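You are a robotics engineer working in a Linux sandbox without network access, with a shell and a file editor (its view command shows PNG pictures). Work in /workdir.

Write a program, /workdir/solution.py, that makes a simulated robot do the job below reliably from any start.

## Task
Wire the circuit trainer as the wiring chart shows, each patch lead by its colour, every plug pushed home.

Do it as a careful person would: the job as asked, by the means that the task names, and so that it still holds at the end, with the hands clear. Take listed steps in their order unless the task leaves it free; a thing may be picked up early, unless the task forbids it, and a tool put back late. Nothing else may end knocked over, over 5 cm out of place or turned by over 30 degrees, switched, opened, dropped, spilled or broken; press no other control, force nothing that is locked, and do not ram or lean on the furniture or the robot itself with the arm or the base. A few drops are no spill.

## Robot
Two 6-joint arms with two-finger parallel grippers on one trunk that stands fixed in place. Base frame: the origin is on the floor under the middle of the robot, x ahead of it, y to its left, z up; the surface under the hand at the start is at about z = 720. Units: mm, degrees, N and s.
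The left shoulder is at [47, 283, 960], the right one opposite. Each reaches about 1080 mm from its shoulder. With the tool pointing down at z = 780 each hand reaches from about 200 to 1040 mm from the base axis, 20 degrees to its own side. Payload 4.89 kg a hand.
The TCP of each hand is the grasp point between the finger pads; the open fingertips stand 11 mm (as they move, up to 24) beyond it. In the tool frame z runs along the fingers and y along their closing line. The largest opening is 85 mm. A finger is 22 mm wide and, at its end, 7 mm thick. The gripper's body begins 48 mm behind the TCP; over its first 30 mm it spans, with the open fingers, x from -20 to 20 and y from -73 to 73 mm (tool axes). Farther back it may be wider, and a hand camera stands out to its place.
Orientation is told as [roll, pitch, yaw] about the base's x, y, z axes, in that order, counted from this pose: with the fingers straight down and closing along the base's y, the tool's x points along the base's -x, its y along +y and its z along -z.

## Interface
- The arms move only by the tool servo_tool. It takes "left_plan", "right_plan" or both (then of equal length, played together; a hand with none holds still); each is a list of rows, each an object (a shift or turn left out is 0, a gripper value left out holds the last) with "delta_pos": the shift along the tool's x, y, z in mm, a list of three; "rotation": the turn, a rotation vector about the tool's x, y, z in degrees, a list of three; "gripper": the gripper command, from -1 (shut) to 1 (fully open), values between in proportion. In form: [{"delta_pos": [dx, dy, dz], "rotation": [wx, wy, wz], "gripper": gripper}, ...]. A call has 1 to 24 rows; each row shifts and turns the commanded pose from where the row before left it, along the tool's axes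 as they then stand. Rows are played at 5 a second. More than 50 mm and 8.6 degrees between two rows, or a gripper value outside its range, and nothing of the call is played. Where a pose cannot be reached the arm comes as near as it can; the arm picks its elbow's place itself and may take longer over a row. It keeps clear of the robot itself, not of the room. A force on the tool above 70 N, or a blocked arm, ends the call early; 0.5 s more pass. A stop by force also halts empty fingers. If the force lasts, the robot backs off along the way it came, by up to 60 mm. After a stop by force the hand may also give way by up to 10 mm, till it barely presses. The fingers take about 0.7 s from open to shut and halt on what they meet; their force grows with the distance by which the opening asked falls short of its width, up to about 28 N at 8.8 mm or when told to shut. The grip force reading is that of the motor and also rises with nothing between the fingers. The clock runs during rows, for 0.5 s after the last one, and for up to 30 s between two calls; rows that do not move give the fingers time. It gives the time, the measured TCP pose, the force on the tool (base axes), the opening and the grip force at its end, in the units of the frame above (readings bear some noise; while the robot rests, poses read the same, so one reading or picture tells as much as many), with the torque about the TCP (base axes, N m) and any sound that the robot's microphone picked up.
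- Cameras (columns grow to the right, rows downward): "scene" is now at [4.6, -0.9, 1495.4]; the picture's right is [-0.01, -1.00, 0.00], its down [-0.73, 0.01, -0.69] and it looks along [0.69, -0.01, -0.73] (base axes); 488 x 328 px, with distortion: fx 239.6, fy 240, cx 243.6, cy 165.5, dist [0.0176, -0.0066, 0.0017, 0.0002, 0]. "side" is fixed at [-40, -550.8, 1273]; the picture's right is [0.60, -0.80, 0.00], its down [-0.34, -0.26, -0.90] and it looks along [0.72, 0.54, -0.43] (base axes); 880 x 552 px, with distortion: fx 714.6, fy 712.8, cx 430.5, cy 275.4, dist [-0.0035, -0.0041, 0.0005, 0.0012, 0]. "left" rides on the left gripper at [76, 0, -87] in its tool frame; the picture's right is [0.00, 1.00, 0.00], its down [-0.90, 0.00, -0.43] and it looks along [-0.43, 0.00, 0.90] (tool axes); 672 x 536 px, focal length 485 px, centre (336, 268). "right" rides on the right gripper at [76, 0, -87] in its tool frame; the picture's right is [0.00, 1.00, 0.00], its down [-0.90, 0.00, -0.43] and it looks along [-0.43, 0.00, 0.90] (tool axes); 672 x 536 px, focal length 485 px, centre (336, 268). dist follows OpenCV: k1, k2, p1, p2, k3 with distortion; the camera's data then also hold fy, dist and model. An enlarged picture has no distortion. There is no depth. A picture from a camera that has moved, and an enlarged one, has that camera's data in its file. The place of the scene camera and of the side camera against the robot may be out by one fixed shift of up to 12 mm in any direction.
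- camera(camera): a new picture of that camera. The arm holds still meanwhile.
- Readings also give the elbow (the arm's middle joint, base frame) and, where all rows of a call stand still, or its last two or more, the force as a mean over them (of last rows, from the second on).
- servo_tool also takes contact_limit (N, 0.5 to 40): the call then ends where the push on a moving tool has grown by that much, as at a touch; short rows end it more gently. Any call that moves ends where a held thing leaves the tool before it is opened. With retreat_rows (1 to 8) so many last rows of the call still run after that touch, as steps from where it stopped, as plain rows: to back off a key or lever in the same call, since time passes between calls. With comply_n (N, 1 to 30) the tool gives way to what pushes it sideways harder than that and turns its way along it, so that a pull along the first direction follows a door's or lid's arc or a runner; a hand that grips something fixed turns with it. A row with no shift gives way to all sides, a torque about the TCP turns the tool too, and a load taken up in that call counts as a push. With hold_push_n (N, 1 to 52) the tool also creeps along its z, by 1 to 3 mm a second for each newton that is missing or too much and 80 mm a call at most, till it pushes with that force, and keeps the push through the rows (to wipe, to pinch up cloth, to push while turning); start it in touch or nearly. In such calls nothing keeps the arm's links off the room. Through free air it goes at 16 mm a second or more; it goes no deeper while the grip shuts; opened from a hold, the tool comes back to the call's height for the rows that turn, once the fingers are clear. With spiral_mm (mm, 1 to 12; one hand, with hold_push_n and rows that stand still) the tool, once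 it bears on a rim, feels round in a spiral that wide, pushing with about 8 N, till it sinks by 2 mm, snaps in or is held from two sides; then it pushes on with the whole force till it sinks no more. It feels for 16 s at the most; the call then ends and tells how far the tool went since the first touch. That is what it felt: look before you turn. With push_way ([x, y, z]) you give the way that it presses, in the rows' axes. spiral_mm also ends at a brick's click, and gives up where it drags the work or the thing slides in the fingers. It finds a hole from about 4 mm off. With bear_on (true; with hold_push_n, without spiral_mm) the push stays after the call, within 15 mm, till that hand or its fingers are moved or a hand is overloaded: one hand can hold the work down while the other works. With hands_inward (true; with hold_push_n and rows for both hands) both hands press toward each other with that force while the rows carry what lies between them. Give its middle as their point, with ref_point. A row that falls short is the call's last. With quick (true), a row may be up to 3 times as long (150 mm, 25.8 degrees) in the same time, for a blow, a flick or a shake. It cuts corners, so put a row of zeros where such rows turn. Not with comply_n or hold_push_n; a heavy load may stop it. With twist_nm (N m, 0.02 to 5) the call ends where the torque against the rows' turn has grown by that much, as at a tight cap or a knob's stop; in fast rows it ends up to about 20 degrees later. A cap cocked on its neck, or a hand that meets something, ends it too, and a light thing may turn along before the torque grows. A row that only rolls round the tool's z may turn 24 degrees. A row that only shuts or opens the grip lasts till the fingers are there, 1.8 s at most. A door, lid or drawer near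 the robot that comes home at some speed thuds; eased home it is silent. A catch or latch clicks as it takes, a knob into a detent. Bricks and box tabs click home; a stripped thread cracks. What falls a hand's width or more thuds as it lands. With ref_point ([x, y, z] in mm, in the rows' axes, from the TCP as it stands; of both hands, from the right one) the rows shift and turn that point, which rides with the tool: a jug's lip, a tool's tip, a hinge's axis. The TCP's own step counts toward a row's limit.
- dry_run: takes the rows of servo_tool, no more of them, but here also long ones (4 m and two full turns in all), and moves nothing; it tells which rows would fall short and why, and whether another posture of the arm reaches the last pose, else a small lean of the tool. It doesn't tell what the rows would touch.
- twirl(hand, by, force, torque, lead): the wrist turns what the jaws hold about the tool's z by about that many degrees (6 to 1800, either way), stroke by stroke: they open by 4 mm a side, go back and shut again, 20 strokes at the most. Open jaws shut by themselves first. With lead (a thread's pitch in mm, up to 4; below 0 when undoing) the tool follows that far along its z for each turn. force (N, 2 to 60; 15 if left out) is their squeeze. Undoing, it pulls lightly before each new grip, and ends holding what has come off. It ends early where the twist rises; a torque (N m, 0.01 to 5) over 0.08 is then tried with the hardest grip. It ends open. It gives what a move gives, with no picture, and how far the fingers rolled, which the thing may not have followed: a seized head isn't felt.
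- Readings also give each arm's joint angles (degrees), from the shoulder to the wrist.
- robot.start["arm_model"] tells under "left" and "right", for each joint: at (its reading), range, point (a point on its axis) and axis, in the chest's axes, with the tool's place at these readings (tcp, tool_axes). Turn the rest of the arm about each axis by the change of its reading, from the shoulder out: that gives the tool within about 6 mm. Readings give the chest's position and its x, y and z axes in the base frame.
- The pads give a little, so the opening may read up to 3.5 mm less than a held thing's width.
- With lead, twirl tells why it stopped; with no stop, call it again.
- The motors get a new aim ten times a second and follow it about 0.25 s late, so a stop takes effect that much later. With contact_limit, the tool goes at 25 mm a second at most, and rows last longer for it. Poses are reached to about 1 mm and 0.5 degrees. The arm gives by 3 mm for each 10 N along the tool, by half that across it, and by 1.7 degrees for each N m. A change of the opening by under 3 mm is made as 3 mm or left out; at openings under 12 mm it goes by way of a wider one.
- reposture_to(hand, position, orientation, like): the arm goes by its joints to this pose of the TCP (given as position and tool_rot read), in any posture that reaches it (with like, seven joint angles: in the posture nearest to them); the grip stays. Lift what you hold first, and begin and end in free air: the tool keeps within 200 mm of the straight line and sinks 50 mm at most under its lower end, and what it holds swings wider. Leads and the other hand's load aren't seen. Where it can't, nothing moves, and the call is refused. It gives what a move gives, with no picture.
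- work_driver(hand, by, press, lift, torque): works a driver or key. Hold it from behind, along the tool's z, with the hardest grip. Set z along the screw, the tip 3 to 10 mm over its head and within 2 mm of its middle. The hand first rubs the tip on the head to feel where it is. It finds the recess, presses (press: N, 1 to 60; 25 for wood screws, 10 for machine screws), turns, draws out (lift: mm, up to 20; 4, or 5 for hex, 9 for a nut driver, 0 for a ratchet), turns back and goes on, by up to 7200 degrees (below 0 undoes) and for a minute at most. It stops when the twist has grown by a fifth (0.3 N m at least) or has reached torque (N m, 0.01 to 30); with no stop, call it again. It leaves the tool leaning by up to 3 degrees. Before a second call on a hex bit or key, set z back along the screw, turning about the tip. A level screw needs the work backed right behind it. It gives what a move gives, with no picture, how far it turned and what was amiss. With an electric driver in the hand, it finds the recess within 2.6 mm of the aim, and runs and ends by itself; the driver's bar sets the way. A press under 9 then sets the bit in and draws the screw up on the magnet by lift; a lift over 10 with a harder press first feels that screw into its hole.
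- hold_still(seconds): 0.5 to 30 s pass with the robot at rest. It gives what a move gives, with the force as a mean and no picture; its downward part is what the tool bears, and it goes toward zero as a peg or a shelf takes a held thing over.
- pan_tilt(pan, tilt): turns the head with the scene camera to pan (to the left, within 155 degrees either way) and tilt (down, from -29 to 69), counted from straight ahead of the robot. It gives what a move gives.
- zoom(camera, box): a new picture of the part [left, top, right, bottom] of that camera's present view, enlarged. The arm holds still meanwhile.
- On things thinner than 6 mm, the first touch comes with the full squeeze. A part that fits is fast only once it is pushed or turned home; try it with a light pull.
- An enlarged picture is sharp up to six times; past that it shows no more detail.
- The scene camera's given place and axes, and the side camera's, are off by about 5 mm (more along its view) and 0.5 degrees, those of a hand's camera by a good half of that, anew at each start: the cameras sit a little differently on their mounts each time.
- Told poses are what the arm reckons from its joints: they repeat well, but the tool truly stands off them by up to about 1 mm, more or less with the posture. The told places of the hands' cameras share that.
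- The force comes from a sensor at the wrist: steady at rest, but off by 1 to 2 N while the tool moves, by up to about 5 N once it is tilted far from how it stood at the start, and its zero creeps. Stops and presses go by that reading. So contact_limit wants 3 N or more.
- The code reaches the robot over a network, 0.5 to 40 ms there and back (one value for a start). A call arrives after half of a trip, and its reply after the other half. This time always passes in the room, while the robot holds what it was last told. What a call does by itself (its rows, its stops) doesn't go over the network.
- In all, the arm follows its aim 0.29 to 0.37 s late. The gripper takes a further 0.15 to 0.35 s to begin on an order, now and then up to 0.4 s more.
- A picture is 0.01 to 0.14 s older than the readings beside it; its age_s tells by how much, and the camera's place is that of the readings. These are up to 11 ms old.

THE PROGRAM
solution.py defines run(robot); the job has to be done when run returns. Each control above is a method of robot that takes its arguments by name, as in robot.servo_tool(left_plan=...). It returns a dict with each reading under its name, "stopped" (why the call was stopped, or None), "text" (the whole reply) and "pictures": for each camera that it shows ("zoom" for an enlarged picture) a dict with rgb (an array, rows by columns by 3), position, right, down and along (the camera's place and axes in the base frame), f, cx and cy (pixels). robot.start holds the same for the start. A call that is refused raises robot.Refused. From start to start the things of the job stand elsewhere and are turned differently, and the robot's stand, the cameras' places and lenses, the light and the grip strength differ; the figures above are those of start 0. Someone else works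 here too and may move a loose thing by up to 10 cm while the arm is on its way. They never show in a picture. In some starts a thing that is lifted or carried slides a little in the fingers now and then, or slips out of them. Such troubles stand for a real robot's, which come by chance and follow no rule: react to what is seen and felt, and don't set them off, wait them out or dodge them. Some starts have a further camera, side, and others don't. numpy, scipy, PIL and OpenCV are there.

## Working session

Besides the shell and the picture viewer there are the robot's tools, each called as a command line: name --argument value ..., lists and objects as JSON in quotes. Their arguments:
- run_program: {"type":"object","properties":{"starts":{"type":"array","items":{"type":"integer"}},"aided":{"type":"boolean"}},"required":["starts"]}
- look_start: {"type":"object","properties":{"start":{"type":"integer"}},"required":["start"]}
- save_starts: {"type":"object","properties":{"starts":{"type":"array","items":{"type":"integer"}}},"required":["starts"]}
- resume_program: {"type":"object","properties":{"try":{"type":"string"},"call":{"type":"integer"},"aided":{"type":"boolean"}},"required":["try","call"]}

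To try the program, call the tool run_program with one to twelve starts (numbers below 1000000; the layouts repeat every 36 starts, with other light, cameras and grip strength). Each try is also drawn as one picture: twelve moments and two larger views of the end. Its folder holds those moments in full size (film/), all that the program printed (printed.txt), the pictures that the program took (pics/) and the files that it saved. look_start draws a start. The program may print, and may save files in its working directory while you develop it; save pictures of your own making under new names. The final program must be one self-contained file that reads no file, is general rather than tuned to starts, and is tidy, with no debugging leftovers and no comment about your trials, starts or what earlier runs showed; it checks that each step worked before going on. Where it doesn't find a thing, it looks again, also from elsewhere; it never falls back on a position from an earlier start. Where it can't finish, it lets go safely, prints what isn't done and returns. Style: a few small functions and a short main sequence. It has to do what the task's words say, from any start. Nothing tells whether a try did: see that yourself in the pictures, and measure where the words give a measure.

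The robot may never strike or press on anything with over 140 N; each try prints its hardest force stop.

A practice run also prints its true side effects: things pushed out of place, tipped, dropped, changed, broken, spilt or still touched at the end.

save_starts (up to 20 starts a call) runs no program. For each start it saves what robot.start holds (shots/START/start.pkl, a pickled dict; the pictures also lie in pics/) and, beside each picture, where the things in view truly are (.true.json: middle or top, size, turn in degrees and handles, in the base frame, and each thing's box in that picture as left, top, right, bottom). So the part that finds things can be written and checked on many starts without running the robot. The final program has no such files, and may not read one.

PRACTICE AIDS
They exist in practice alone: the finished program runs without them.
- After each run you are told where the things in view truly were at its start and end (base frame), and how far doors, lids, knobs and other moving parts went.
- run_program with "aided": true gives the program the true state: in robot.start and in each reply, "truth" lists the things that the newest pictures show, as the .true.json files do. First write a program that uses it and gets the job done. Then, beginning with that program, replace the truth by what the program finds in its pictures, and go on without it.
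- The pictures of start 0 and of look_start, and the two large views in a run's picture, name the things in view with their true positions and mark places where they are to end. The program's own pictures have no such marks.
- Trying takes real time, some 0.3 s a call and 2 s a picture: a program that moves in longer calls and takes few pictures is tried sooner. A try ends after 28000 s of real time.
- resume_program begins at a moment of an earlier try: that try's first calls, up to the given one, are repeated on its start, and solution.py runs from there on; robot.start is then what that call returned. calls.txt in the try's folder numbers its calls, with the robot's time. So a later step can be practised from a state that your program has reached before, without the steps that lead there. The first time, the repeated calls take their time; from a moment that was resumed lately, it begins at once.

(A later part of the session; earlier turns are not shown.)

```bash
cd /workdir; ls; ls runs | tail -20; wc -l src/*.py dev/*.py; cat src/a_base.py src/b_hand.py
```

```text
__pycache__
dev
pics
runs
shots
solution.py
src
start0
009_start12
009_start13
009_start17
009_start19
009_start22
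009_start23
009_start25
009_start30
009_start32
009_start35
009_start5
009_start8
010_start1
010_start30
011_start30
012_start30
013_start0
013_start17
013_start23
013_start30
  269 src/a_base.py
  114 src/b_hand.py
  171 src/c_view.py
  274 src/d_plug.py
  135 src/e_plan.py
  118 src/f_work.py
  173 src/g_job.py
   47 dev/ba.py
   67 dev/dbg.py
   38 dev/ev_plug.py
   22 dev/geo.py
   27 dev/geo2.py
   61 dev/kin.py
   40 dev/lib0.py
   44 dev/lib1.py
   54 dev/load.py
   18 dev/mont.py
   26 dev/run_data.py
    6 dev/showlog.py
   14 dev/t1.py
   11 dev/t_chart.py
   13 dev/t_ev.py
   15 dev/t_hull.py
   22 dev/t_plan.py
   10 dev/t_room.py
    9 dev/x1.py
 1798 total
"""Wires the circuit trainer as its wiring chart shows.

The hand cameras are calibrated on the trainer's sockets and the chart is read. Then, plug by
plug: find it from several views, take it so that it can be stood upright, set its pin into
the socket and press it home from above. A plug that lies too awkwardly for that is first
drawn into the open by its cord. Lengths are in mm, angles in degrees, forces in N.
"""
from collections import namedtuple
from functools import lru_cache
from itertools import combinations, product

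import cv2
import numpy as np
from scipy import ndimage
from scipy.optimize import least_squares
from scipy.spatial import ConvexHull, cKDTree
from scipy.spatial.transform import Rotation

UP = np.array([0.0, 0.0, 1.0])
SIDE = {"left": 1, "right": -1}

# The kit's frame: origin in the middle of the panel's face, x towards the devices, y to the left.
TERMINALS = ("L", "95", "97", "13", "A1", "N", "96", "98", "14", "A2")
TERMINAL_INKS = ("red", "black", "black", "green", "yellow", "blue", "black", "black", "green", "yellow")
SOCKETS = np.array([[x, y, 0.0] for x in (-18, -62) for y in (125, 55, 5, -60, -125)])
SOCKET_RADIUS = 8.5
TABLE_Z, PANEL_HEIGHT = 720.0, 53.0
KIT_BOXES = np.array([
    [[-900, -1200, -90], [900, 1200, -53]],  # table
    [[-220, -370, -90], [110, 370, -44]],    # board
    [[40, 175, -90], [70, 355, -26]],        # racks
    [[40, -355, -90], [70, -175, -26]],
    [[-90, -160, -90], [90, 160, 0]],        # trainer
    [[21, 8, -9], [80, 59, 53]],             # relay
    [[21, -151, -9], [82, -99, 53]],         # contactor
    [[37, 112, -9], [63, 138, 17]],          # lamp
    [[34, -76, -9], [66, -42, 18]]], float)  # start button

# The chart's frame: origin in the middle of the card's lower edge, x into the card, z up along it.
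CHART_RINGS = np.array([[0.0, y, z] for z in (194, 105) for y in (151, 62, -3, -85, -168)])
CHART_BOX = np.array([[-3.0, -213, -10], [40, 213, 305]])
CHART_LEAN = 30.0
COLOURS = ("red", "black", "yellow", "blue")

# A plug, measured from the middle of its body along its axis; the cord leaves sideways by a boot.
PLUG_RADIUS, PLUG_HALF, PIN_LENGTH = 6.5, 17.0, 14.0
BOOT_AT, BOOT_END, CORD_RADIUS = 7.0, 17.0, 1.8

# The hand, in the tool's frame.
PAD_HALF, PAD_END = 11.0, 24.4
CAMERA_AT = np.array([76.0, 0.0, -87.0])
CAMERA_AXES = np.array([[0.0, -0.9033, -0.429], [1.0, 0.0, 0.0], [0.0, -0.429, 0.9033]])
TOOL_DOWN = np.diag([-1.0, 1.0, -1.0])


class Trouble(Exception):
    """A step did not work."""


# ---------------------------------------------------------------- geometry

def unit(v):
    v = np.asarray(v, float)
    return v / np.maximum(np.linalg.norm(v, axis=-1, keepdims=True), 1e-9)


def dot(a, b):
    return np.sum(a * b, axis=-1)


def norm(v):
    return np.linalg.norm(v, axis=-1)


def wrap(angle):
    return (angle + 180.0) % 360.0 - 180.0


def turn(vector):
    return Rotation.from_rotvec(vector, degrees=True).as_matrix()


def spin(angle):
    return turn(np.multiply.outer(angle, UP))


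def square_to(v, axis):
    return unit(v - axis * dot(v, axis)[..., None])


def swing(a, b):
    """The shortest turn that takes direction a to direction b."""
    axis = np.cross(a, b)
    return turn(unit(axis) * np.degrees(np.arctan2(norm(axis), dot(a, b)))[..., None])


def around(axis, count):
    """Evenly spread directions square to an axis."""
    first = square_to(np.eye(3)[np.argmin(np.abs(axis))], axis)
    angle = np.linspace(0, 2 * np.pi, count, endpoint=False)[:, None]
    return first * np.cos(angle) + np.cross(axis, first) * np.sin(angle)


def grid(*ranges):
    return np.stack(np.meshgrid(*ranges, indexing="ij"), -1).reshape(-1, len(ranges))


def box_distance(points, box):
    over = np.abs(points - box.mean(0).astype(points.dtype)) - ((box[1] - box[0]) / 2).astype(points.dtype)
    x, y, z = np.moveaxis(over, -1, 0)
    outside = np.sqrt(np.maximum(x, 0) ** 2 + np.maximum(y, 0) ** 2 + np.maximum(z, 0) ** 2)
    return outside + np.minimum(np.maximum(np.maximum(x, y), z), 0)


class Pose(namedtuple("Pose", "p R")):
    """A place and its axes, or a stack of them."""

    def world(self, points):
        return self.p[..., None, :] + np.asarray(points, float) @ np.swapaxes(self.R, -1, -2)

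    def point(self, point):
        return self.p + self.R @ np.asarray(point, float)

    def local(self, points):
        return (points - self.p[..., None, :]) @ self.R

    def shifted(self, by):
        return Pose(self.p + by, self.R)

    def back(self, by):
        return Pose(self.p - by * self.R[..., 2], self.R)

    def pick(self, index):
        return Pose(self.p[index], self.R[index])


def stack(poses):
    return Pose(np.concatenate([pose.p.reshape(-1, 3) for pose in poses]),
                np.concatenate([pose.R.reshape(-1, 3, 3) for pose in poses]))


def stretch(start, goal, step, laps=0):
    """Poses on the straight way to a goal; the tool rolls the short way, or by so many laps more."""
    swung = Rotation.from_matrix(swing(start.R[:, 2], goal.R[:, 2])).as_rotvec(degrees=True)
    rest = (turn(swung) @ start.R).T @ goal.R
    roll = np.degrees(np.arctan2(rest[1, 0], rest[0, 0])) + 360 * laps
    count = int(max(1, np.ceil(norm(goal.p - start.p) / step), np.ceil(np.hypot(norm(swung), roll) / 8)))
    share = np.arange(1, count + 1) / count
    return Pose(start.p + np.outer(share, goal.p - start.p), turn(np.outer(share, swung)) @ start.R @ spin(share * roll))


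def halved(path):
    """The poses of a path after its first, and those half-way between them."""
    turns = Rotation.from_matrix(path.R[1:] @ np.swapaxes(path.R[:-1], 1, 2)).as_rotvec(degrees=True)
    return stack([path.pick(slice(1, None)), Pose((path.p[1:] + path.p[:-1]) / 2, turn(turns / 2) @ path.R[:-1])])


def remounted(camera, mount):
    return Pose(camera.point(mount[:3]), camera.R @ turn(mount[3:]))


# ---------------------------------------------------------------- the arm and what it must keep clear of

class Arm:
    """Closed-form kinematics of one arm, in the posture that it starts in."""

    def __init__(self, start, side):
        model, used = start["arm_model"][side], [0, 1, 3, 4, 5, 6]
        chest = np.array(start["chest position"])
        point, axis = np.array(model["point"])[used] + chest, np.array(model["axis"])[used]
        tool = Pose(np.array(model["tcp"]) + chest, np.array(model["tool_axes"]).T)
        self.base, across = point[0], axis[1]
        self.hand_length = (tool.p - point[4]) @ tool.R[:, 2]
        wrist = tool.point([0, 0, -self.hand_length])
        links = np.array([point[2] - point[1], point[3] - point[2], wrist - point[4]])
        self.upper, self.fore, self.link = norm(np.cross(links, across))
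        self.offset = (wrist - self.base) @ across
        self.sign = np.sign([axis[0, 2], 1, axis[2] @ across, axis[3] @ across,
                             axis[4] @ np.cross(across, UP), axis[5] @ tool.R[:, 2]])
        self.range = np.array(model["range"])[used]
        self.zero = np.array(model["at"])[used] - self.sign * self.angles(stack([tool]))[0][0]

    def angles(self, poses):
        tool = poses.R[..., 2]
        wrist = poses.p - self.hand_length * tool
        x, y, _ = (wrist - self.base).T
        heading = np.arctan2(y, x) - np.arcsin(np.clip(self.offset / np.hypot(x, y), -1, 1))
        out = np.stack([np.cos(heading), np.sin(heading), 0 * heading], -1)
        across = np.cross(UP, out)
        link = unit(np.cross(tool, across))
        knuckle = wrist - self.link * link
        u, w = dot(knuckle - self.base, out), knuckle[:, 2] - self.base[2]
        bend = np.arccos(np.clip((u * u + w * w - self.upper ** 2 - self.fore ** 2) / (2 * self.upper * self.fore), -1, 1))
        lift = np.arctan2(u, w) - np.arctan2(self.fore * np.sin(bend), self.upper + self.fore * np.cos(bend))
        nod = np.arctan2(dot(link, out), link[:, 2]) - lift - bend
        sway = -np.arccos(np.clip(dot(tool, across), -1, 1))
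        roll = np.arctan2(dot(link, poses.R[..., 1]), -dot(link, poses.R[..., 0]))
        spine = [wrist + 110 * tool, wrist + 55 * tool, wrist, wrist + 15 * link, knuckle,
                 knuckle - self.offset / 2 * across, knuckle - self.offset * across]
        return np.degrees(np.stack([heading, lift, bend, nod, sway, roll], -1)), np.stack(spine, 1)

    def solve(self, poses):
        """Joint angles, their least margin to a limit or a singular posture, and points along the wrist."""
        angles, spine = self.angles(poses)
        middle = self.range.mean(1)
        joints = middle + wrap(self.zero + self.sign * angles - middle)
        to_limit = np.minimum(joints - self.range[:, 0], self.range[:, 1] - joints).min(1)
        to_singular = np.minimum(angles[:, 2] - 15, 68 - np.abs(angles[:, 4] + 90))
        return joints, np.minimum(to_limit, to_singular), spine


def hand_boxes(opening):
    """The hand as boxes in the tool's frame, each with the spacing at which it is probed."""
    gap = opening / 2
    end = PAD_END - 57 + np.sqrt(57 ** 2 - (gap - 6.5) ** 2)
    half = [([-PAD_HALF, gap, end - 14], [PAD_HALF, gap + 7, end], 4),
            ([-PAD_HALF, gap, end - 38], [PAD_HALF, gap + 7, end - 14], 12),
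            ([-8, gap + 7, end - 38], [8, gap + 13, end - 6], 6),
            ([-15, gap, end - 70], [15, gap + 33, end - 40], 17),
            ([-21, 0, -95], [21, 64 + gap / 3, -52], 25)]
    mirrored = [([a[0], -b[1], a[2]], [b[0], -a[1], b[2]], spacing) for a, b, spacing in half]
    body = [([-58, -19, -130], [100, 19, -80], 25), ([-34, -38, -150], [34, 38, -92], 30)]
    return [(np.array([a, b], float), spacing) for a, b, spacing in half + mirrored + body]


@lru_cache
def hand_points(opening):
    points = []
    for box, spacing in hand_boxes(opening):
        filled = grid(*[np.linspace(a, b, int(np.ceil((b - a) / spacing)) + 1) for a, b in box.T])
        points.append(filled[box_distance(filled, box) > -0.01])
    return np.concatenate(points)


def hand_distance(poses, opening, points):
    """For each pose and each point, how near the hand comes to the point."""
    local = poses.local(points).astype(np.float32)
    return np.min([box_distance(local, box) for box, _ in hand_boxes(opening)], 0)


class Room:
    """Where the kit and the chart stand, and which sockets hold a plug."""

    def __init__(self, kit, chart):
        self.kit, self.chart, self.plugged = kit, chart, set()

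    def socket(self, name):
        return self.kit.point(SOCKETS[TERMINALS.index(name)])

    def kit_distance(self, points, boxes=KIT_BOXES):
        local = self.kit.local(points).astype(np.float32)
        return np.min([box_distance(local, box) for box in boxes], 0)

    def chart_distance(self, points):
        return box_distance(self.chart.local(points), CHART_BOX)

    def distance(self, points):
        """How far points are from all that must not be hit, with some play at the sides."""
        plugs = [SOCKETS[TERMINALS.index(name)] + [[-6, -6, 0], [6, 6, 2 * PLUG_HALF]] for name in self.plugged]
        boxes = np.array(list(KIT_BOXES) + plugs) + [[-0.7, -0.7, 0], [0.7, 0.7, 0]]
        return np.minimum(self.kit_distance(points, boxes), self.chart_distance(points) - 2)

    def clearance(self, arm, poses, probes):
        """For each pose, the gap between these things and the arm with its probes; -99 where it is out of reach."""
        _, margin, spine = arm.solve(poses)
        wrist = np.minimum(self.distance(spine) - [45, 48, 65, 65, 70, 60, 70], norm(spine[..., :2]) - 240).min(1)
        gap = np.where(margin > 3, wrist, -99.0)
        gap[gap > 0] = np.minimum(gap[gap > 0], self.distance(poses.pick(gap > 0).world(probes)).min(1))
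        return gap


class Hand:
    """Moves one hand and takes its pictures."""

    def __init__(self, robot, side):
        self.robot, self.side, self.arm = robot, side, Arm(robot.start, side)
        self.reply, self.opening, self.load = robot.start, 85.0, np.zeros((0, 3))
        self.mount, self.white, self.kit = np.zeros(6), np.ones(3), None
        self.aim, self.rest = self.pose, Pose(np.array([400.0, 520.0 * SIDE[side], 1090.0]), TOOL_DOWN)

    @property
    def pose(self):
        turned = Rotation.from_euler("xyz", self.reply[self.side + "_tool_rot"], degrees=True).as_matrix()
        return Pose(np.array(self.reply[self.side + "_position"], float), turned @ TOOL_DOWN)

    @property
    def force(self):
        return np.array(self.reply[self.side + "_force"], float)

    @property
    def width(self):
        return self.reply[self.side + "_width"]

    @property
    def probes(self):
        """Points on the hand and on what it holds, in the tool's frame."""
        return np.concatenate([hand_points(max(self.opening, 13.0)), self.load])

    def play(self, rows, **options):
        """Plays rows; tells why they were stopped, or None."""
        for first in range(0, len(rows), 24):
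            self.reply = self.robot.servo_tool(**{self.side + "_plan": rows[first:first + 24]}, **options)
            if self.reply["stopped"]:
                self.aim = self.pose
                return self.reply["stopped"]
        return None

    def follow(self, path, rest=0, **options):
        before = stack([self.aim, path.pick(slice(-1))])
        shifts = np.einsum("nji,nj->ni", before.R, path.p - before.p)
        turns = Rotation.from_matrix(np.swapaxes(before.R, 1, 2) @ path.R).as_rotvec(degrees=True)
        self.aim = path.pick(-1)
        rows = [{"delta_pos": s.tolist(), "rotation": t.tolist()} for s, t in zip(shifts, turns)]
        return self.play(rows + [{}] * rest, **options)

    def move(self, goal, step=40.0, **options):
        return self.follow(stretch(self.aim, goal, step), **options)

    def grip(self, opening):
        if opening != self.opening:
            self.opening, self.load = opening, self.load[:0]
            self.play([{"gripper": opening / 42.5 - 1}])

    def route(self, room, goal, start=None, above=0.0, probes=None, margin=10.0):
        """A clear path to the goal, or None: straight, or up, across (at least that high) and down."""
        start, probes = start or self.aim, self.probes if probes is None else probes
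        margin = min(margin, max(room.clearance(self.arm, stack([start, goal]), probes).min(), 1) - 1)
        for lift, laps in product((0, 40, 100, 200), (0, 1, -1)):
            top = max(start.p[2], goal.p[2], above) + lift
            a, b = (pose.shifted(UP * (top - pose.p[2]) * (lift + above > 0)) for pose in (start, goal))
            legs = [stretch(start, a, 45), stretch(a, b, 45, laps), stretch(b, goal, 45)]
            path = stack([leg for leg, needed in zip(legs, (norm(a.p - start.p), 1, norm(b.p - goal.p))) if needed])
            if np.abs(np.diff(self.arm.solve(stack([start, path]))[0], axis=0)).max() < 40:
                if room.clearance(self.arm, halved(stack([start, path])), probes).min() > margin:
                    return path
        return None

    def go(self, room, goal, above=0.0, **options):
        path = self.route(room, goal, above=above)
        if path is None:
            raise Trouble("no clear way for the %s hand" % self.side)
        stopped = self.follow(path, **options)
        if stopped or norm(self.pose.p - goal.p) > 8:
            self.aim = self.pose
            raise Trouble("the %s hand did not arrive (%s)" % (self.side, stopped or "out of reach"))

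    def park(self, room):
        if norm(self.aim.p - self.rest.p) > 5:
            self.go(room, self.rest)

    def picture(self):
        return View(self.robot.camera(camera=self.side)["pictures"][self.side], self)

    def close_up(self, point, size):
        """An enlarged picture, that many mm wide, of a point in view."""
        camera = remounted(Pose(self.pose.point(CAMERA_AT), self.pose.R @ CAMERA_AXES), self.mount)
        lens, (x, y, z) = self.robot.start["pictures"][self.side], camera.local(point[None])[0]
        half, extent = lens["f"] * size / z / 2, np.array(lens["rgb"].shape[1::-1])
        middle = np.clip(lens["f"] * np.array([x, y]) / z + [lens["cx"], lens["cy"]], half, extent - half)
        box = np.r_[middle - half, middle + half].round().astype(int).tolist()
        return View(self.robot.zoom(camera=self.side, box=box)["pictures"]["zoom"], self)

    def look(self, room, target, lean, distance, yaws=(0, -25, 25, -50, 50)):
        """A picture of the target from that far, leaning by (towards the robot, to the left) degrees, or None."""
        along = turn([-lean[1], -lean[0], 0]) @ -UP
        for extra, yaw in product((0, -30, 40, 90), yaws):
            level = spin(yaw * SIDE[self.side]) @ TOOL_DOWN
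            axes = swing(level @ CAMERA_AXES[:, 2], along) @ level
            goal = Pose(target - along * (distance + extra) - axes @ CAMERA_AT, axes)
            if room.clearance(self.arm, stack([goal]), self.probes)[0] > 25 and self.route(room, goal):
                self.go(room, goal, rest=1)
                return self.picture()
        return None

    def survey(self, room, target, distance=310, count=4):
        """Pictures of a place from several sides."""
        self.grip(85.0)
        views = []
        for lean in ((27, 0), (6, 25), (-13, 0), (6, -25), (0, 0), (30, -28), (30, 28), (42, 0), (15, 12), (15, -12)):
            if len(views) < count:
                view = self.look(room, target, (lean[0], lean[1] * SIDE[self.side]), distance)
                views += [view] if view else []
        return views
```

```bash
cd /workdir; cat src/c_view.py
```

```text
# ---------------------------------------------------------------- pictures, the panel and the chart

class View:
    """A picture and the pinhole camera that took it."""

    def __init__(self, picture, hand=None):
        self.rgb, self.f = np.asarray(picture["rgb"], np.float32), picture["f"]
        self.centre = np.array([picture["cx"], picture["cy"]]) - 0.5
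        self.told = Pose(np.array(picture["position"]), np.stack([picture[k] for k in ("right", "down", "along")], 1))
        self.white, self.opening = (hand.white, hand.width) if hand else (np.ones(3), None)
        self.camera, self.maps = remounted(self.told, hand.mount) if hand else self.told, {}

    @property
    def tool(self):
        axes = self.told.R @ CAMERA_AXES.T
        return Pose(self.told.p - axes @ CAMERA_AT, axes)

    def project(self, points):
        local = (points - self.camera.p) @ self.camera.R
        return self.f * local[..., :2] / np.maximum(local[..., 2:], 1) + self.centre

    def scale(self, points):
        """Pixels to the mm at these points."""
        return self.f / np.maximum((points - self.camera.p) @ self.camera.R[:, 2], 1)

    def sample(self, image, points, outside=0.0, order=1):
        pixels = self.project(points)
        return ndimage.map_coordinates(image, [pixels[..., 1], pixels[..., 0]], order=order, cval=outside)


def inks(rgb, window):
    """How much each pixel looks like each printing ink, judged against the white near it."""
    size = (int(window) | 1,) * 2
    white = cv2.blur(cv2.dilate(cv2.blur(rgb, (3, 3)), np.ones(size, np.uint8)), size)
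    r, g, b = np.moveaxis(rgb / (white + 5), -1, 0)
    found = {"red": (r - np.maximum(g, b)) / 0.45, "blue": (b - np.maximum(r, g)) / 0.2,
             "green": (g - np.maximum(r, b)) / 0.15, "yellow": np.minimum((g - b) / 0.35, (r - b) / 0.45)}
    found["black"] = (0.85 - np.maximum(np.maximum(r, g), b)) / 0.4 - np.maximum(found["blue"], 0)
    return {ink: np.clip(amount, 0, 1) for ink, amount in found.items()}


def standing_at(places, height, lean=0.0):
    """Poses from rows of x, y and yaw."""
    places = np.asarray(places, float)
    return Pose(np.concatenate([places[..., :2], np.full_like(places[..., :1], height)], -1),
                spin(places[..., 2]) @ turn([0, lean, 0]))


def find_marks(view, marks, height, lean, middle, reach):
    """The x, y and yaw at which the ten coloured terminal marks best fit the picture, and how well."""
    scale = view.scale(standing_at(middle, height, lean).point(marks.mean(0)))
    maps, best, quality = inks(view.rgb, 36 * scale), np.array(middle, float), 0.0
    weights = np.array([0.4 if ink == "black" else 1.0 for ink in TERMINAL_INKS])
    for span, step in ((reach, (7, 7, 3)), ((12, 12, 5), (1, 1, 0.5))):
        places = best + grid(*[np.arange(-s, s + 0.1, d) for s, d in zip(span, step)])
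        points = standing_at(places, height, lean).world(marks)
        spots = {ink: cv2.GaussianBlur(m, (0, 0), 6 * scale) - cv2.GaussianBlur(m, (0, 0), 16 * scale) for ink, m in maps.items()}
        found = np.stack([view.sample(spots[ink], points[:, i]) for i, ink in enumerate(TERMINAL_INKS)], 1)
        score = np.sqrt(np.clip(found, 0, 0.5)) @ weights / weights.sum()
        best, quality = places[np.argmax(score)], score.max()
    return best, quality


def socket_centre(view, guess):
    """Where the rim of a socket's disc puts its centre on the panel, or None if too little of it shows."""
    dimmest, rays, centre = view.rgb.min(2), around(UP, 48), guess.copy()
    for span in (4.5, 3.0, 1.5):
        radii = SOCKET_RADIUS + np.arange(-span, span, 0.1)
        profile = view.sample(dimmest, centre + rays[:, None] * radii[:, None], np.nan)
        rise = np.nan_to_num(profile[:, 8:] - profile[:, :-8])
        peak = np.maximum(rise - rise.max(1, keepdims=True) / 2, 0)
        seen = rise.max(1) > 8
        if seen.sum() < 26:
            return None
        rim = (peak[seen] @ radii[4:-4]) / peak[seen].sum(1)
        fit = least_squares(lambda x: rim - rays[seen, :2] @ x[:2] - x[2], [0, 0, SOCKET_RADIUS], loss="cauchy", f_scale=0.3)
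        centre[:2] += fit.x[:2]
    return centre if np.sum(np.abs(fit.fun) < 0.35) >= 26 and abs(fit.x[2] - SOCKET_RADIUS) < 0.9 else None


def seen_sockets(view, kit):
    centres = [socket_centre(view, guess) for guess in kit.world(SOCKETS)]
    return [(index, centre) for index, centre in enumerate(centres) if centre is not None]


def place_of(pose):
    return np.array([pose.p[0], pose.p[1], np.degrees(np.arctan2(-pose.R[0, 1], pose.R[1, 1]))])


def find_panel(view, kit, reach=(35, 35, 6)):
    """The kit's exact pose in a hand's picture and the sockets that show it, or None."""
    place, quality = find_marks(view, SOCKETS, kit.p[2], 0, place_of(kit), reach)
    seen = seen_sockets(view, standing_at(place, kit.p[2]))
    if len(seen) < 4:
        return None
    index, centres = (np.array(column) for column in zip(*seen))
    fit = least_squares(lambda x: (standing_at(x, kit.p[2]).world(SOCKETS[index]) - centres).ravel(), place, loss="soft_l1")
    return standing_at(fit.x, kit.p[2]), index, view.project(centres)


def calibrate(hand, room):
    """Finds how the hand's camera truly sits, what white looks like to it, and the kit's pose."""
    side, sightings = SIDE[hand.side], []
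    for lean, distance, yaw in (((20, 0), 330, 0), ((45, 0), 250, 0), ((25, 30 * side), 250, -50),
                                ((5, 10 * side), 230, -100), ((15, -20 * side), 280, 40), ((20, 0), 260, 0)):
        view = hand.look(room, room.kit.point(SOCKETS.mean(0)), lean, distance, yaws=(yaw, 0.7 * yaw))
        found = view and find_panel(view, room.kit)
        if found:
            room.kit = found[0]
            sightings.append((view, found[1], found[2]))

    def misfit(x):
        sockets = standing_at(x[6:9], x[9]).world(SOCKETS)
        for view, _, _ in sightings:
            view.camera = remounted(view.told, x[:6])
        return np.concatenate([(view.project(sockets[index]) - pixels).ravel() for view, index, pixels in sightings])

    if len(sightings) < 4:
        raise Trouble("the panel was not seen well enough")
    fit = least_squares(misfit, np.r_[hand.mount, place_of(room.kit), room.kit.p[2]], loss="soft_l1")
    if np.percentile(np.abs(fit.fun), 85) > 1.5:
        raise Trouble("the views of the panel disagree")
    hand.mount = fit.x[:6]
    hand.kit = room.kit = standing_at(fit.x[6:9], fit.x[9])
    view, face = sightings[0][0], room.kit.world(grid(np.arange(-80, 0, 5), np.arange(-150, 150, 5), [0]))
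    white = np.array([np.median(view.sample(view.rgb[..., c], face)) for c in range(3)])
    hand.white = white / white.mean()


def find_room(robot):
    """The kit and the chart, roughly, as the head camera shows them."""
    for pan, tilt in ((None, None), (0, 44), (15, 44), (-15, 44), (0, 32)):
        if pan is not None:
            robot.pan_tilt(pan=pan, tilt=tilt)
        view = View(robot.zoom(camera="scene", box=[122, 40, 366, 204])["pictures"]["zoom"])
        kit, kit_quality = find_marks(view, SOCKETS, TABLE_Z + PANEL_HEIGHT, 0, (620, 0, 0), (280, 320, 24))
        chart, chart_quality = find_marks(view, CHART_RINGS, TABLE_Z, CHART_LEAN, kit + (200, 0, 0), (150, 280, 36))
        if min(kit_quality, chart_quality) > 0.45:
            return Room(standing_at(kit, TABLE_Z + PANEL_HEIGHT), standing_at(chart, TABLE_Z, CHART_LEAN))
    raise Trouble("the trainer and its chart were not found")


def drawn_wire(view, chart, ink):
    """The two terminals that a line of this ink joins, straight or by a square detour, or None."""
    best, ends = 20, None
    for (first, a), (second, b) in combinations(zip(TERMINALS, CHART_RINGS), 2):
        for detour in np.r_[0, -60:-20:3, 21:61:3] if a[2] == b[2] else [0]:
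            corners = [a, a + detour * UP, b + detour * UP, b]
            line = np.concatenate([np.linspace(p, q, int(norm(q - p) / 2)) for p, q in zip(corners, corners[1:])])
            inked = view.sample(ink, chart.world(line[norm(line[:, None] - CHART_RINGS).min(1) > 12])) > 0.4
            score = 2 * inked.sum() - 10 * (~inked).sum()
            if score > best:
                best, ends = score, (first, second)
    return ends


def read_chart(hand, room):
    """The pair of terminals for each colour; also settles where the chart stands."""
    for lean in ((48, 10), (40, -15), (55, 25), (35, 0)):
        view = hand.look(room, room.chart.point([0, 0, 165]), (lean[0], lean[1] * SIDE[hand.side]), 480)
        if view is None:
            continue
        place, quality = find_marks(view, CHART_RINGS, TABLE_Z, CHART_LEAN, place_of(room.chart), (49, 49, 9))
        if quality > 0.5:
            room.chart = standing_at(place, TABLE_Z, CHART_LEAN)
            maps = inks(view.rgb, 36 * view.scale(room.chart.point([0, 0, 150])))
            wiring = {colour: drawn_wire(view, room.chart, cv2.dilate(maps[colour], None)) for colour in COLOURS}
            if all(wiring.values()) and len(set(sum(wiring.values(), ()))) == 2 * len(COLOURS):
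                return wiring
    raise Trouble("the chart could not be read")
```

```bash
cd /workdir; cat src/d_plug.py
```

```text
# ---------------------------------------------------------------- finding plugs and cords

class Plug(namedtuple("Plug", "centre pin boot score")):
    """The middle of a plug's body, the directions of its pin and boot, and how well the pictures showed it."""

    @property
    def tip(self):
        return self.centre + (PLUG_HALF + PIN_LENGTH) * self.pin

    @property
    def spine(self):
        return self.centre + np.outer(np.linspace(-11, 11, 6), self.pin)

    @property
    def boot_line(self):
        return self.centre + BOOT_AT * self.pin + np.outer(np.arange(PLUG_RADIUS, BOOT_END + 1, 2), self.boot)

    @property
    def surface(self):
        rims = [self.centre + end * self.pin + PLUG_RADIUS * around(self.pin, 10) for end in (-PLUG_HALF, 0, PLUG_HALF)]
        return np.concatenate(rims + [[self.tip]])

    def within(self, pose):
        return Plug(pose.local(self.centre[None])[0], self.pin @ pose.R, self.boot @ pose.R, self.score)

    def out_of(self, pose):
        return Plug(pose.point(self.centre), pose.R @ self.pin, pose.R @ self.boot, self.score)


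def tint(view, colour):
    """A picture that is high where a lead's colour is."""
    if ("tint", colour) not in view.maps:
        r, g, b = np.moveaxis(cv2.GaussianBlur(view.rgb, (0, 0), 0.7) / view.white.astype(np.float32), -1, 0)
        level = np.maximum(np.maximum(r, g), b) + 12
        view.maps["tint", colour] = {
            "red": lambda: np.minimum(r - 2 * g + b, r - g) / level / 0.6,
            "blue": lambda: (b - np.maximum(r, g)) / level / 0.42,
            "yellow": lambda: np.minimum(2 * g - r - b, r - b - np.maximum(g - r, 0) * 3) / level / 0.5,
            "black": lambda: -np.log(level - 6) / 0.9}[colour]()
    return view.maps["tint", colour]


def likeness(view, colour, scale):
    """0 to 1: how surely each pixel belongs to a lead of that colour."""
    if ("likeness", colour) not in view.maps:
        amount = tint(view, colour)
        if colour == "black":
            disc = cv2.getStructuringElement(cv2.MORPH_ELLIPSE, (int(30 * scale) | 1,) * 2)
            darker = amount - cv2.morphologyEx(cv2.blur(amount, (3, 3)), cv2.MORPH_OPEN, disc)
            r, g, b = np.moveaxis(cv2.GaussianBlur(view.rgb, (0, 0), 1.0) / view.white.astype(np.float32), -1, 0)
            coloured = np.abs(r - b) / (np.maximum(r, b) + 15)
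            amount = darker * np.clip((0.42 - coloured) / 0.2, 0, 1)
        view.maps["likeness", colour] = np.clip((amount - 0.3) / 0.35, 0, 1).astype(np.float32)
    return view.maps["likeness", colour]


def free_depth(view, room):
    """How deep each pixel sees before it meets the kit: 0 on the fingers, below 0 on the trainer's devices."""
    if "depth" not in view.maps:
        height, width = view.rgb.shape[:2]
        rows, columns = np.arange(0.5, height, 2), np.arange(0.5, width, 2)
        pixels = grid(rows, columns)[:, ::-1]
        rays = np.c_[(pixels - view.centre) / view.f, np.ones(len(pixels))] @ view.camera.R.T @ room.kit.R
        origin, inverse = room.kit.local(view.camera.p[None])[0], (1 / (rays.T + 1e-9)).astype(np.float32)
        depth = np.full(len(pixels), 2000.0, np.float32)
        for index, box in enumerate(KIT_BOXES):
            a, b = (box - origin).astype(np.float32)[:, :, None] * inverse
            enter, leave = np.minimum(a, b).max(0), np.maximum(a, b).min(0)
            depth = np.where((0 < enter) & (enter < np.minimum(leave, np.abs(depth))), enter if index < 5 else -enter, depth)
        depth = cv2.resize(depth.reshape(len(rows), -1), (width, height), interpolation=cv2.INTER_NEAREST)
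        for box, _ in hand_boxes(view.opening)[:4] + hand_boxes(view.opening)[5:9]:
            corners = view.project(view.tool.world(grid(*(box + [[-1.5], [1.5]]).T)))
            cv2.fillConvexPoly(depth, cv2.convexHull(np.clip(corners, -5000, 5000).astype(np.int32)), 0)
        view.maps["depth"] = depth
    return view.maps["depth"]


def visible(view, room, points, plain=True):
    """Which points nothing hides; if plain, only those that are not seen against a device."""
    depth = view.sample(free_depth(view, room), points, order=0)
    return (depth if plain else np.abs(depth)) > view.f / view.scale(points) - 1.5


def outline(view, centre, axis):
    """Points on the outline of a plug's body as this camera sees it, and the outward direction at each."""
    sight = centre - view.camera.p
    depth = square_to(sight, axis)
    across, lean = np.cross(axis, depth), PLUG_RADIUS / max(sight @ depth, 2 * PLUG_RADIUS)
    points, outward = [], []
    for sign in (1, -1):
        rim = sign * across * np.sqrt(1 - lean ** 2) - depth * lean
        along = np.linspace(1.5 - PLUG_HALF, PLUG_HALF - 1.5, 14)[:, None]
        points.append(centre + along * axis + PLUG_RADIUS * rim)
        outward.append(np.tile(rim, (14, 1)))
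        end = centre + sign * PLUG_HALF * axis
        shows = (end - view.camera.p) @ axis * sign < 0
        angle = np.radians(np.linspace(-60, 60, 9))[:, None]
        rims = np.sin(angle) * across + np.cos(angle) * depth * (1 if shows else -1)
        points.append(end + PLUG_RADIUS * rims)
        normals = np.cross(np.cross(axis, rims), points[-1] - view.camera.p)
        outward.append(unit(normals) * np.sign(normals @ axis * sign)[:, None])
    return np.concatenate(points), np.concatenate(outward)


def edge_offsets(view, image, points, outward, span):
    """How far out from each point the picture's value falls most steeply, and by how much it falls."""
    step = 0.5 / view.scale(points.mean(0))
    offsets = np.arange(-span - 3 * step, span + 3.5 * step, step)
    profile = view.sample(image, points[:, None] + outward[:, None] * offsets[:, None], np.nan)
    fall, offsets = np.nan_to_num(profile[:, :-6] - profile[:, 6:]), offsets[3:-3]
    best = np.argmax(fall * (1 - 0.5 * (offsets / span) ** 2), 1)
    strength = fall[np.arange(len(best)), best]
    near = np.abs(np.arange(len(offsets)) - best[:, None]) <= 4
    peak = np.maximum(fall - strength[:, None] / 2, 0) * near + 1e-9
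    return peak @ offsets / peak.sum(1), strength


def fit_body(views, room, colour, centre, axis, spans=(5, 4, 3, 2, 1.5), stiffness=0.02):
    """Fits the body's outline to the edges in all views; gives the centre, the axis and the share that fits."""
    moved = np.zeros(6)
    for span in spans:
        rows, gaps, weights = [], [], []
        for view in views:
            points, outward = outline(view, centre, axis)
            gap, strength = edge_offsets(view, tint(view, colour), points, outward, span)
            seen = visible(view, room, points + 1.5 * outward, False) | visible(view, room, points + 3 * UP, False)
            rows.append(np.c_[outward, np.cross(points - centre, outward) / PLUG_HALF][seen])
            gaps.append(gap[seen])
            weights.append(np.clip(strength[seen] / 0.3, 0, 1))
        rows, gaps, weights, change = np.concatenate(rows), np.concatenate(gaps), np.concatenate(weights), np.zeros(6)
        for tolerance in (span, span / 2, span / 3, span / 4):
            trust = weights / (1 + ((gaps - rows @ change) / tolerance) ** 2) ** 2
            change = np.linalg.solve(rows.T @ (rows * trust[:, None]) + (stiffness + 0.04 * span) * np.eye(6),
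                                     rows.T @ (trust * gaps) - stiffness * moved)
        centre, axis, moved = centre + change[:3], turn(np.degrees(change[3:] / PLUG_HALF)) @ axis, moved + change
    return centre, axis, np.sum(weights * (np.abs(gaps - rows @ change) < 0.7)) / max(len(gaps), min(24 * len(views), 70))


def votes(views, room, images, points):
    """The mean of the pictures over the views that see each point, and how many those are."""
    seen = np.array([visible(view, room, points) for view in views])
    values = np.array([view.sample(image, points) for view, image in zip(views, images)])
    return (values * seen).sum(0) / np.maximum(seen.sum(0), 1), seen.sum(0)


def pin_evidence(views, room, centre, axis):
    """How clearly a thin pin stands out beyond the body in that direction."""
    found, line = [], centre + np.outer(PLUG_HALF + np.arange(2, PIN_LENGTH - 1.5), axis)
    for view in views:
        across = unit(np.cross(axis, centre - view.camera.p))
        strip = line[:, None] + np.outer(np.arange(-3.2, 3.3, 0.4), across)
        rgb = np.log(np.stack([view.sample(view.rgb[..., c], strip, 100) for c in range(3)], -1) + 15)
        seen = visible(view, room, line) & ~behind_body(view, centre, axis, line)
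        if seen.sum() >= 4:
            profile = np.median(rgb[seen], 0)
            inner = profile[5:12, None]
            found.append(np.minimum(norm(inner - profile[:2]).min(1), norm(inner - profile[-2:]).min(1)).max())
    return np.mean(np.minimum(found, 0.8)) / 0.8 if found else 0.3


def behind_body(view, centre, axis, points, margin=0.8):
    """Which points fall on the body in this picture, or within a margin of it."""
    rim, outward = outline(view, centre, axis)
    sides = ConvexHull(view.project(rim + margin * outward)).equations
    return (view.project(points) @ sides[:, :2].T + sides[:, 2]).max(-1) < 0


def boot_evidence(views, room, colour, centre, axis):
    """The likeliest direction of the boot if the pin points that way, and how well it shows."""
    ways = around(axis, 48)
    points = centre + BOOT_AT * axis + ways[:, None] * np.arange(8.5, BOOT_END + 1, 1.5)[:, None]
    total, count = 0.0, 0.0
    for view in views:
        seen = visible(view, room, points) & ~behind_body(view, centre, axis, points)
        image = likeness(view, colour, view.scale(centre))
        total, count = total + (view.sample(image, points) * seen).sum(1), count + seen.sum(1)
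    score = (total + 1.0) / (count + 3.0) * (room.kit_distance(points[:, -1]) > -0.5)
    score = ndimage.gaussian_filter1d(score, 0.8, mode="wrap")
    return ways[np.argmax(score)], score.max()


def orient(views, room, colour, centre, axis, score):
    """Tells the pin's end from the top by the pin and by where the boot sits."""
    choices = []
    for pin in (axis, -axis):
        boot, boot_score = boot_evidence(views, room, colour, centre, pin)
        buried = room.kit_distance(centre[None] + (PLUG_HALF + 9) * pin)[0] < -1.5
        evidence = boot_score + pin_evidence(views, room, centre, pin) - 2 * buried + 6 * (pin[2] < -0.9)
        choices.append((evidence, Plug(centre, pin, boot, score)))
    return max(choices, key=lambda choice: choice[0])[1]


def find_plugs(views, room, colour, middle, reach):
    """The plugs of one colour that the views show within reach of a place, best first."""
    span, ways = np.arange(-reach, reach, 3.5), unit(grid(*[np.arange(-3, 4)] * 2, np.arange(4)))
    ways = np.unique(ways[norm(ways) > 0].round(3), axis=0)
    points = grid(middle[0] + span, middle[1] + span, room.kit.p[2] + np.arange(-46.5, 63, 3.5))
    cores = []
    for view in views:
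        scale = view.scale(middle)
        disc = cv2.getStructuringElement(cv2.MORPH_ELLIPSE, (int(6 * scale) | 1,) * 2)
        cores.append(cv2.erode(cv2.GaussianBlur(likeness(view, colour, scale), (0, 0), 1.2 * scale), disc))
    points = points[np.sum([view.sample(core, points, order=0) > 0.3 for view, core in zip(views, cores)], 0) >= 2]
    points = points[(room.kit_distance(points) > 4) & (room.chart_distance(points) > 3)]
    vote, count = votes(views, room, cores, points)
    vote *= np.minimum(count, 3) / 3
    points, vote = points[vote > 0.25], vote[vote > 0.25]
    fits = []
    for _ in range(14):
        if not len(vote) or vote.max() < 0.25:
            break
        seed = points[np.argmax(vote)]
        vote[norm(points - seed) < 11] = 0
        centres = seed + ways[:, None] * np.arange(-12, 13, 3)[:, None]
        lines = centres[:, :, None] + ways[:, None, None] * np.linspace(-13, 13, 7)[:, None]
        filled = (votes(views, room, cores, lines)[0] * (room.kit_distance(lines.reshape(-1, 3)) > 3).reshape(lines.shape[:-1])).mean(2)
        way, shift = np.unravel_index(np.argmax(filled), filled.shape)
        centre, axis, share = fit_body(views, room, colour, centres[way, shift], ways[way])
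        body = Plug(centre, axis, None, 0).spine
        vote[cKDTree(body).query(points)[0] < 9 * (share > 0.5)] = 0
        if room.kit_distance(body).min() > 3.5:
            fits.append(Plug(centre, axis, None, share * np.sqrt(votes(views, room, cores, body)[0].mean())))
    plugs = []
    for fit in sorted(fits, key=lambda fit: -fit.score):
        if fit.score > 0.15 and all(cKDTree(plug.spine).query(fit.spine)[0].min() > 9 for plug in plugs):
            plugs.append(orient(views, room, colour, fit.centre, fit.pin, fit.score))
    return plugs



def lead_points(views, room, middle, reach, height, without=None, step=2.5):
    """For each colour, the points round a place that the views agree belong to its lead, leaving out one plug."""
    span = np.arange(-reach, reach, step)
    points = grid(middle[0] + span, middle[1] + span, np.arange(TABLE_Z + 1.5, middle[2] + height, step))
    masks = []
    for view in views:
        scale = view.scale(middle)
        disc = cv2.getStructuringElement(cv2.MORPH_ELLIPSE, (int(0.6 * step * scale) | 1,) * 2)
        masks.append(sum(cv2.dilate((likeness(view, colour, scale) > 0.5).astype(np.uint8), disc) << bit
                         for bit, colour in enumerate(COLOURS)))
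    points = points[np.sum([view.sample(mask, points, order=0) > 0 for view, mask in zip(views, masks)], 0) >= 3]
    points = points[(room.kit_distance(points) > 1) & (room.chart_distance(points) > 6)]
    hits, misses = np.zeros((len(COLOURS), len(points))), np.zeros(len(points))
    for view, mask in zip(views, masks):
        seen, found = visible(view, room, points), view.sample(mask, points, order=0)
        if without:
            seen &= ~covered(view, without, points)
        hits += seen & (found >> np.arange(len(COLOURS))[:, None] & 1 > 0)
        misses += seen & (found == 0)
    return {colour: points[(count >= 3) & (misses == 0)] for colour, count in zip(COLOURS, hits)}


def covered(view, plug, points):
    """Which points fall on a plug's body or boot in this picture."""
    boot = cKDTree(view.project(plug.boot_line)).query(view.project(points))[0] < 4.5 * view.scale(plug.centre)
    return boot | behind_body(view, plug.centre, plug.pin, points, 2.0)


def trace_cord(views, room, colour, plug, length=110):
    """Points 4 mm apart along the cord from a plug's boot on, as far as it can be followed."""
    images = [cv2.GaussianBlur(likeness(view, colour, view.scale(plug.centre)), (0, 0), 1.3 * view.scale(plug.centre))
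              for view in views]
    cord = list(plug.boot_line[[1, 3, 5]])
    while 4 * len(cord) < length:
        way = unit(cord[-1] - cord[-3])
        bends = np.linspace(0, 0.8, 9)[:, None, None] * around(way, 16)
        ways = unit(way + bends).reshape(-1, 3)
        ahead = cord[-1] + ways[:, None] * np.array([4.0, 7.0, 10.0])[:, None]
        score = votes(views, room, images, ahead)[0].mean(1) * (room.kit_distance(ahead[:, 0]) > 0.8) + 0.15 * (ways @ way - 1)
        if score.max() < 0.5:
            break
        cord.append(ahead[np.argmax(score), 0])
    return np.array(cord)
```

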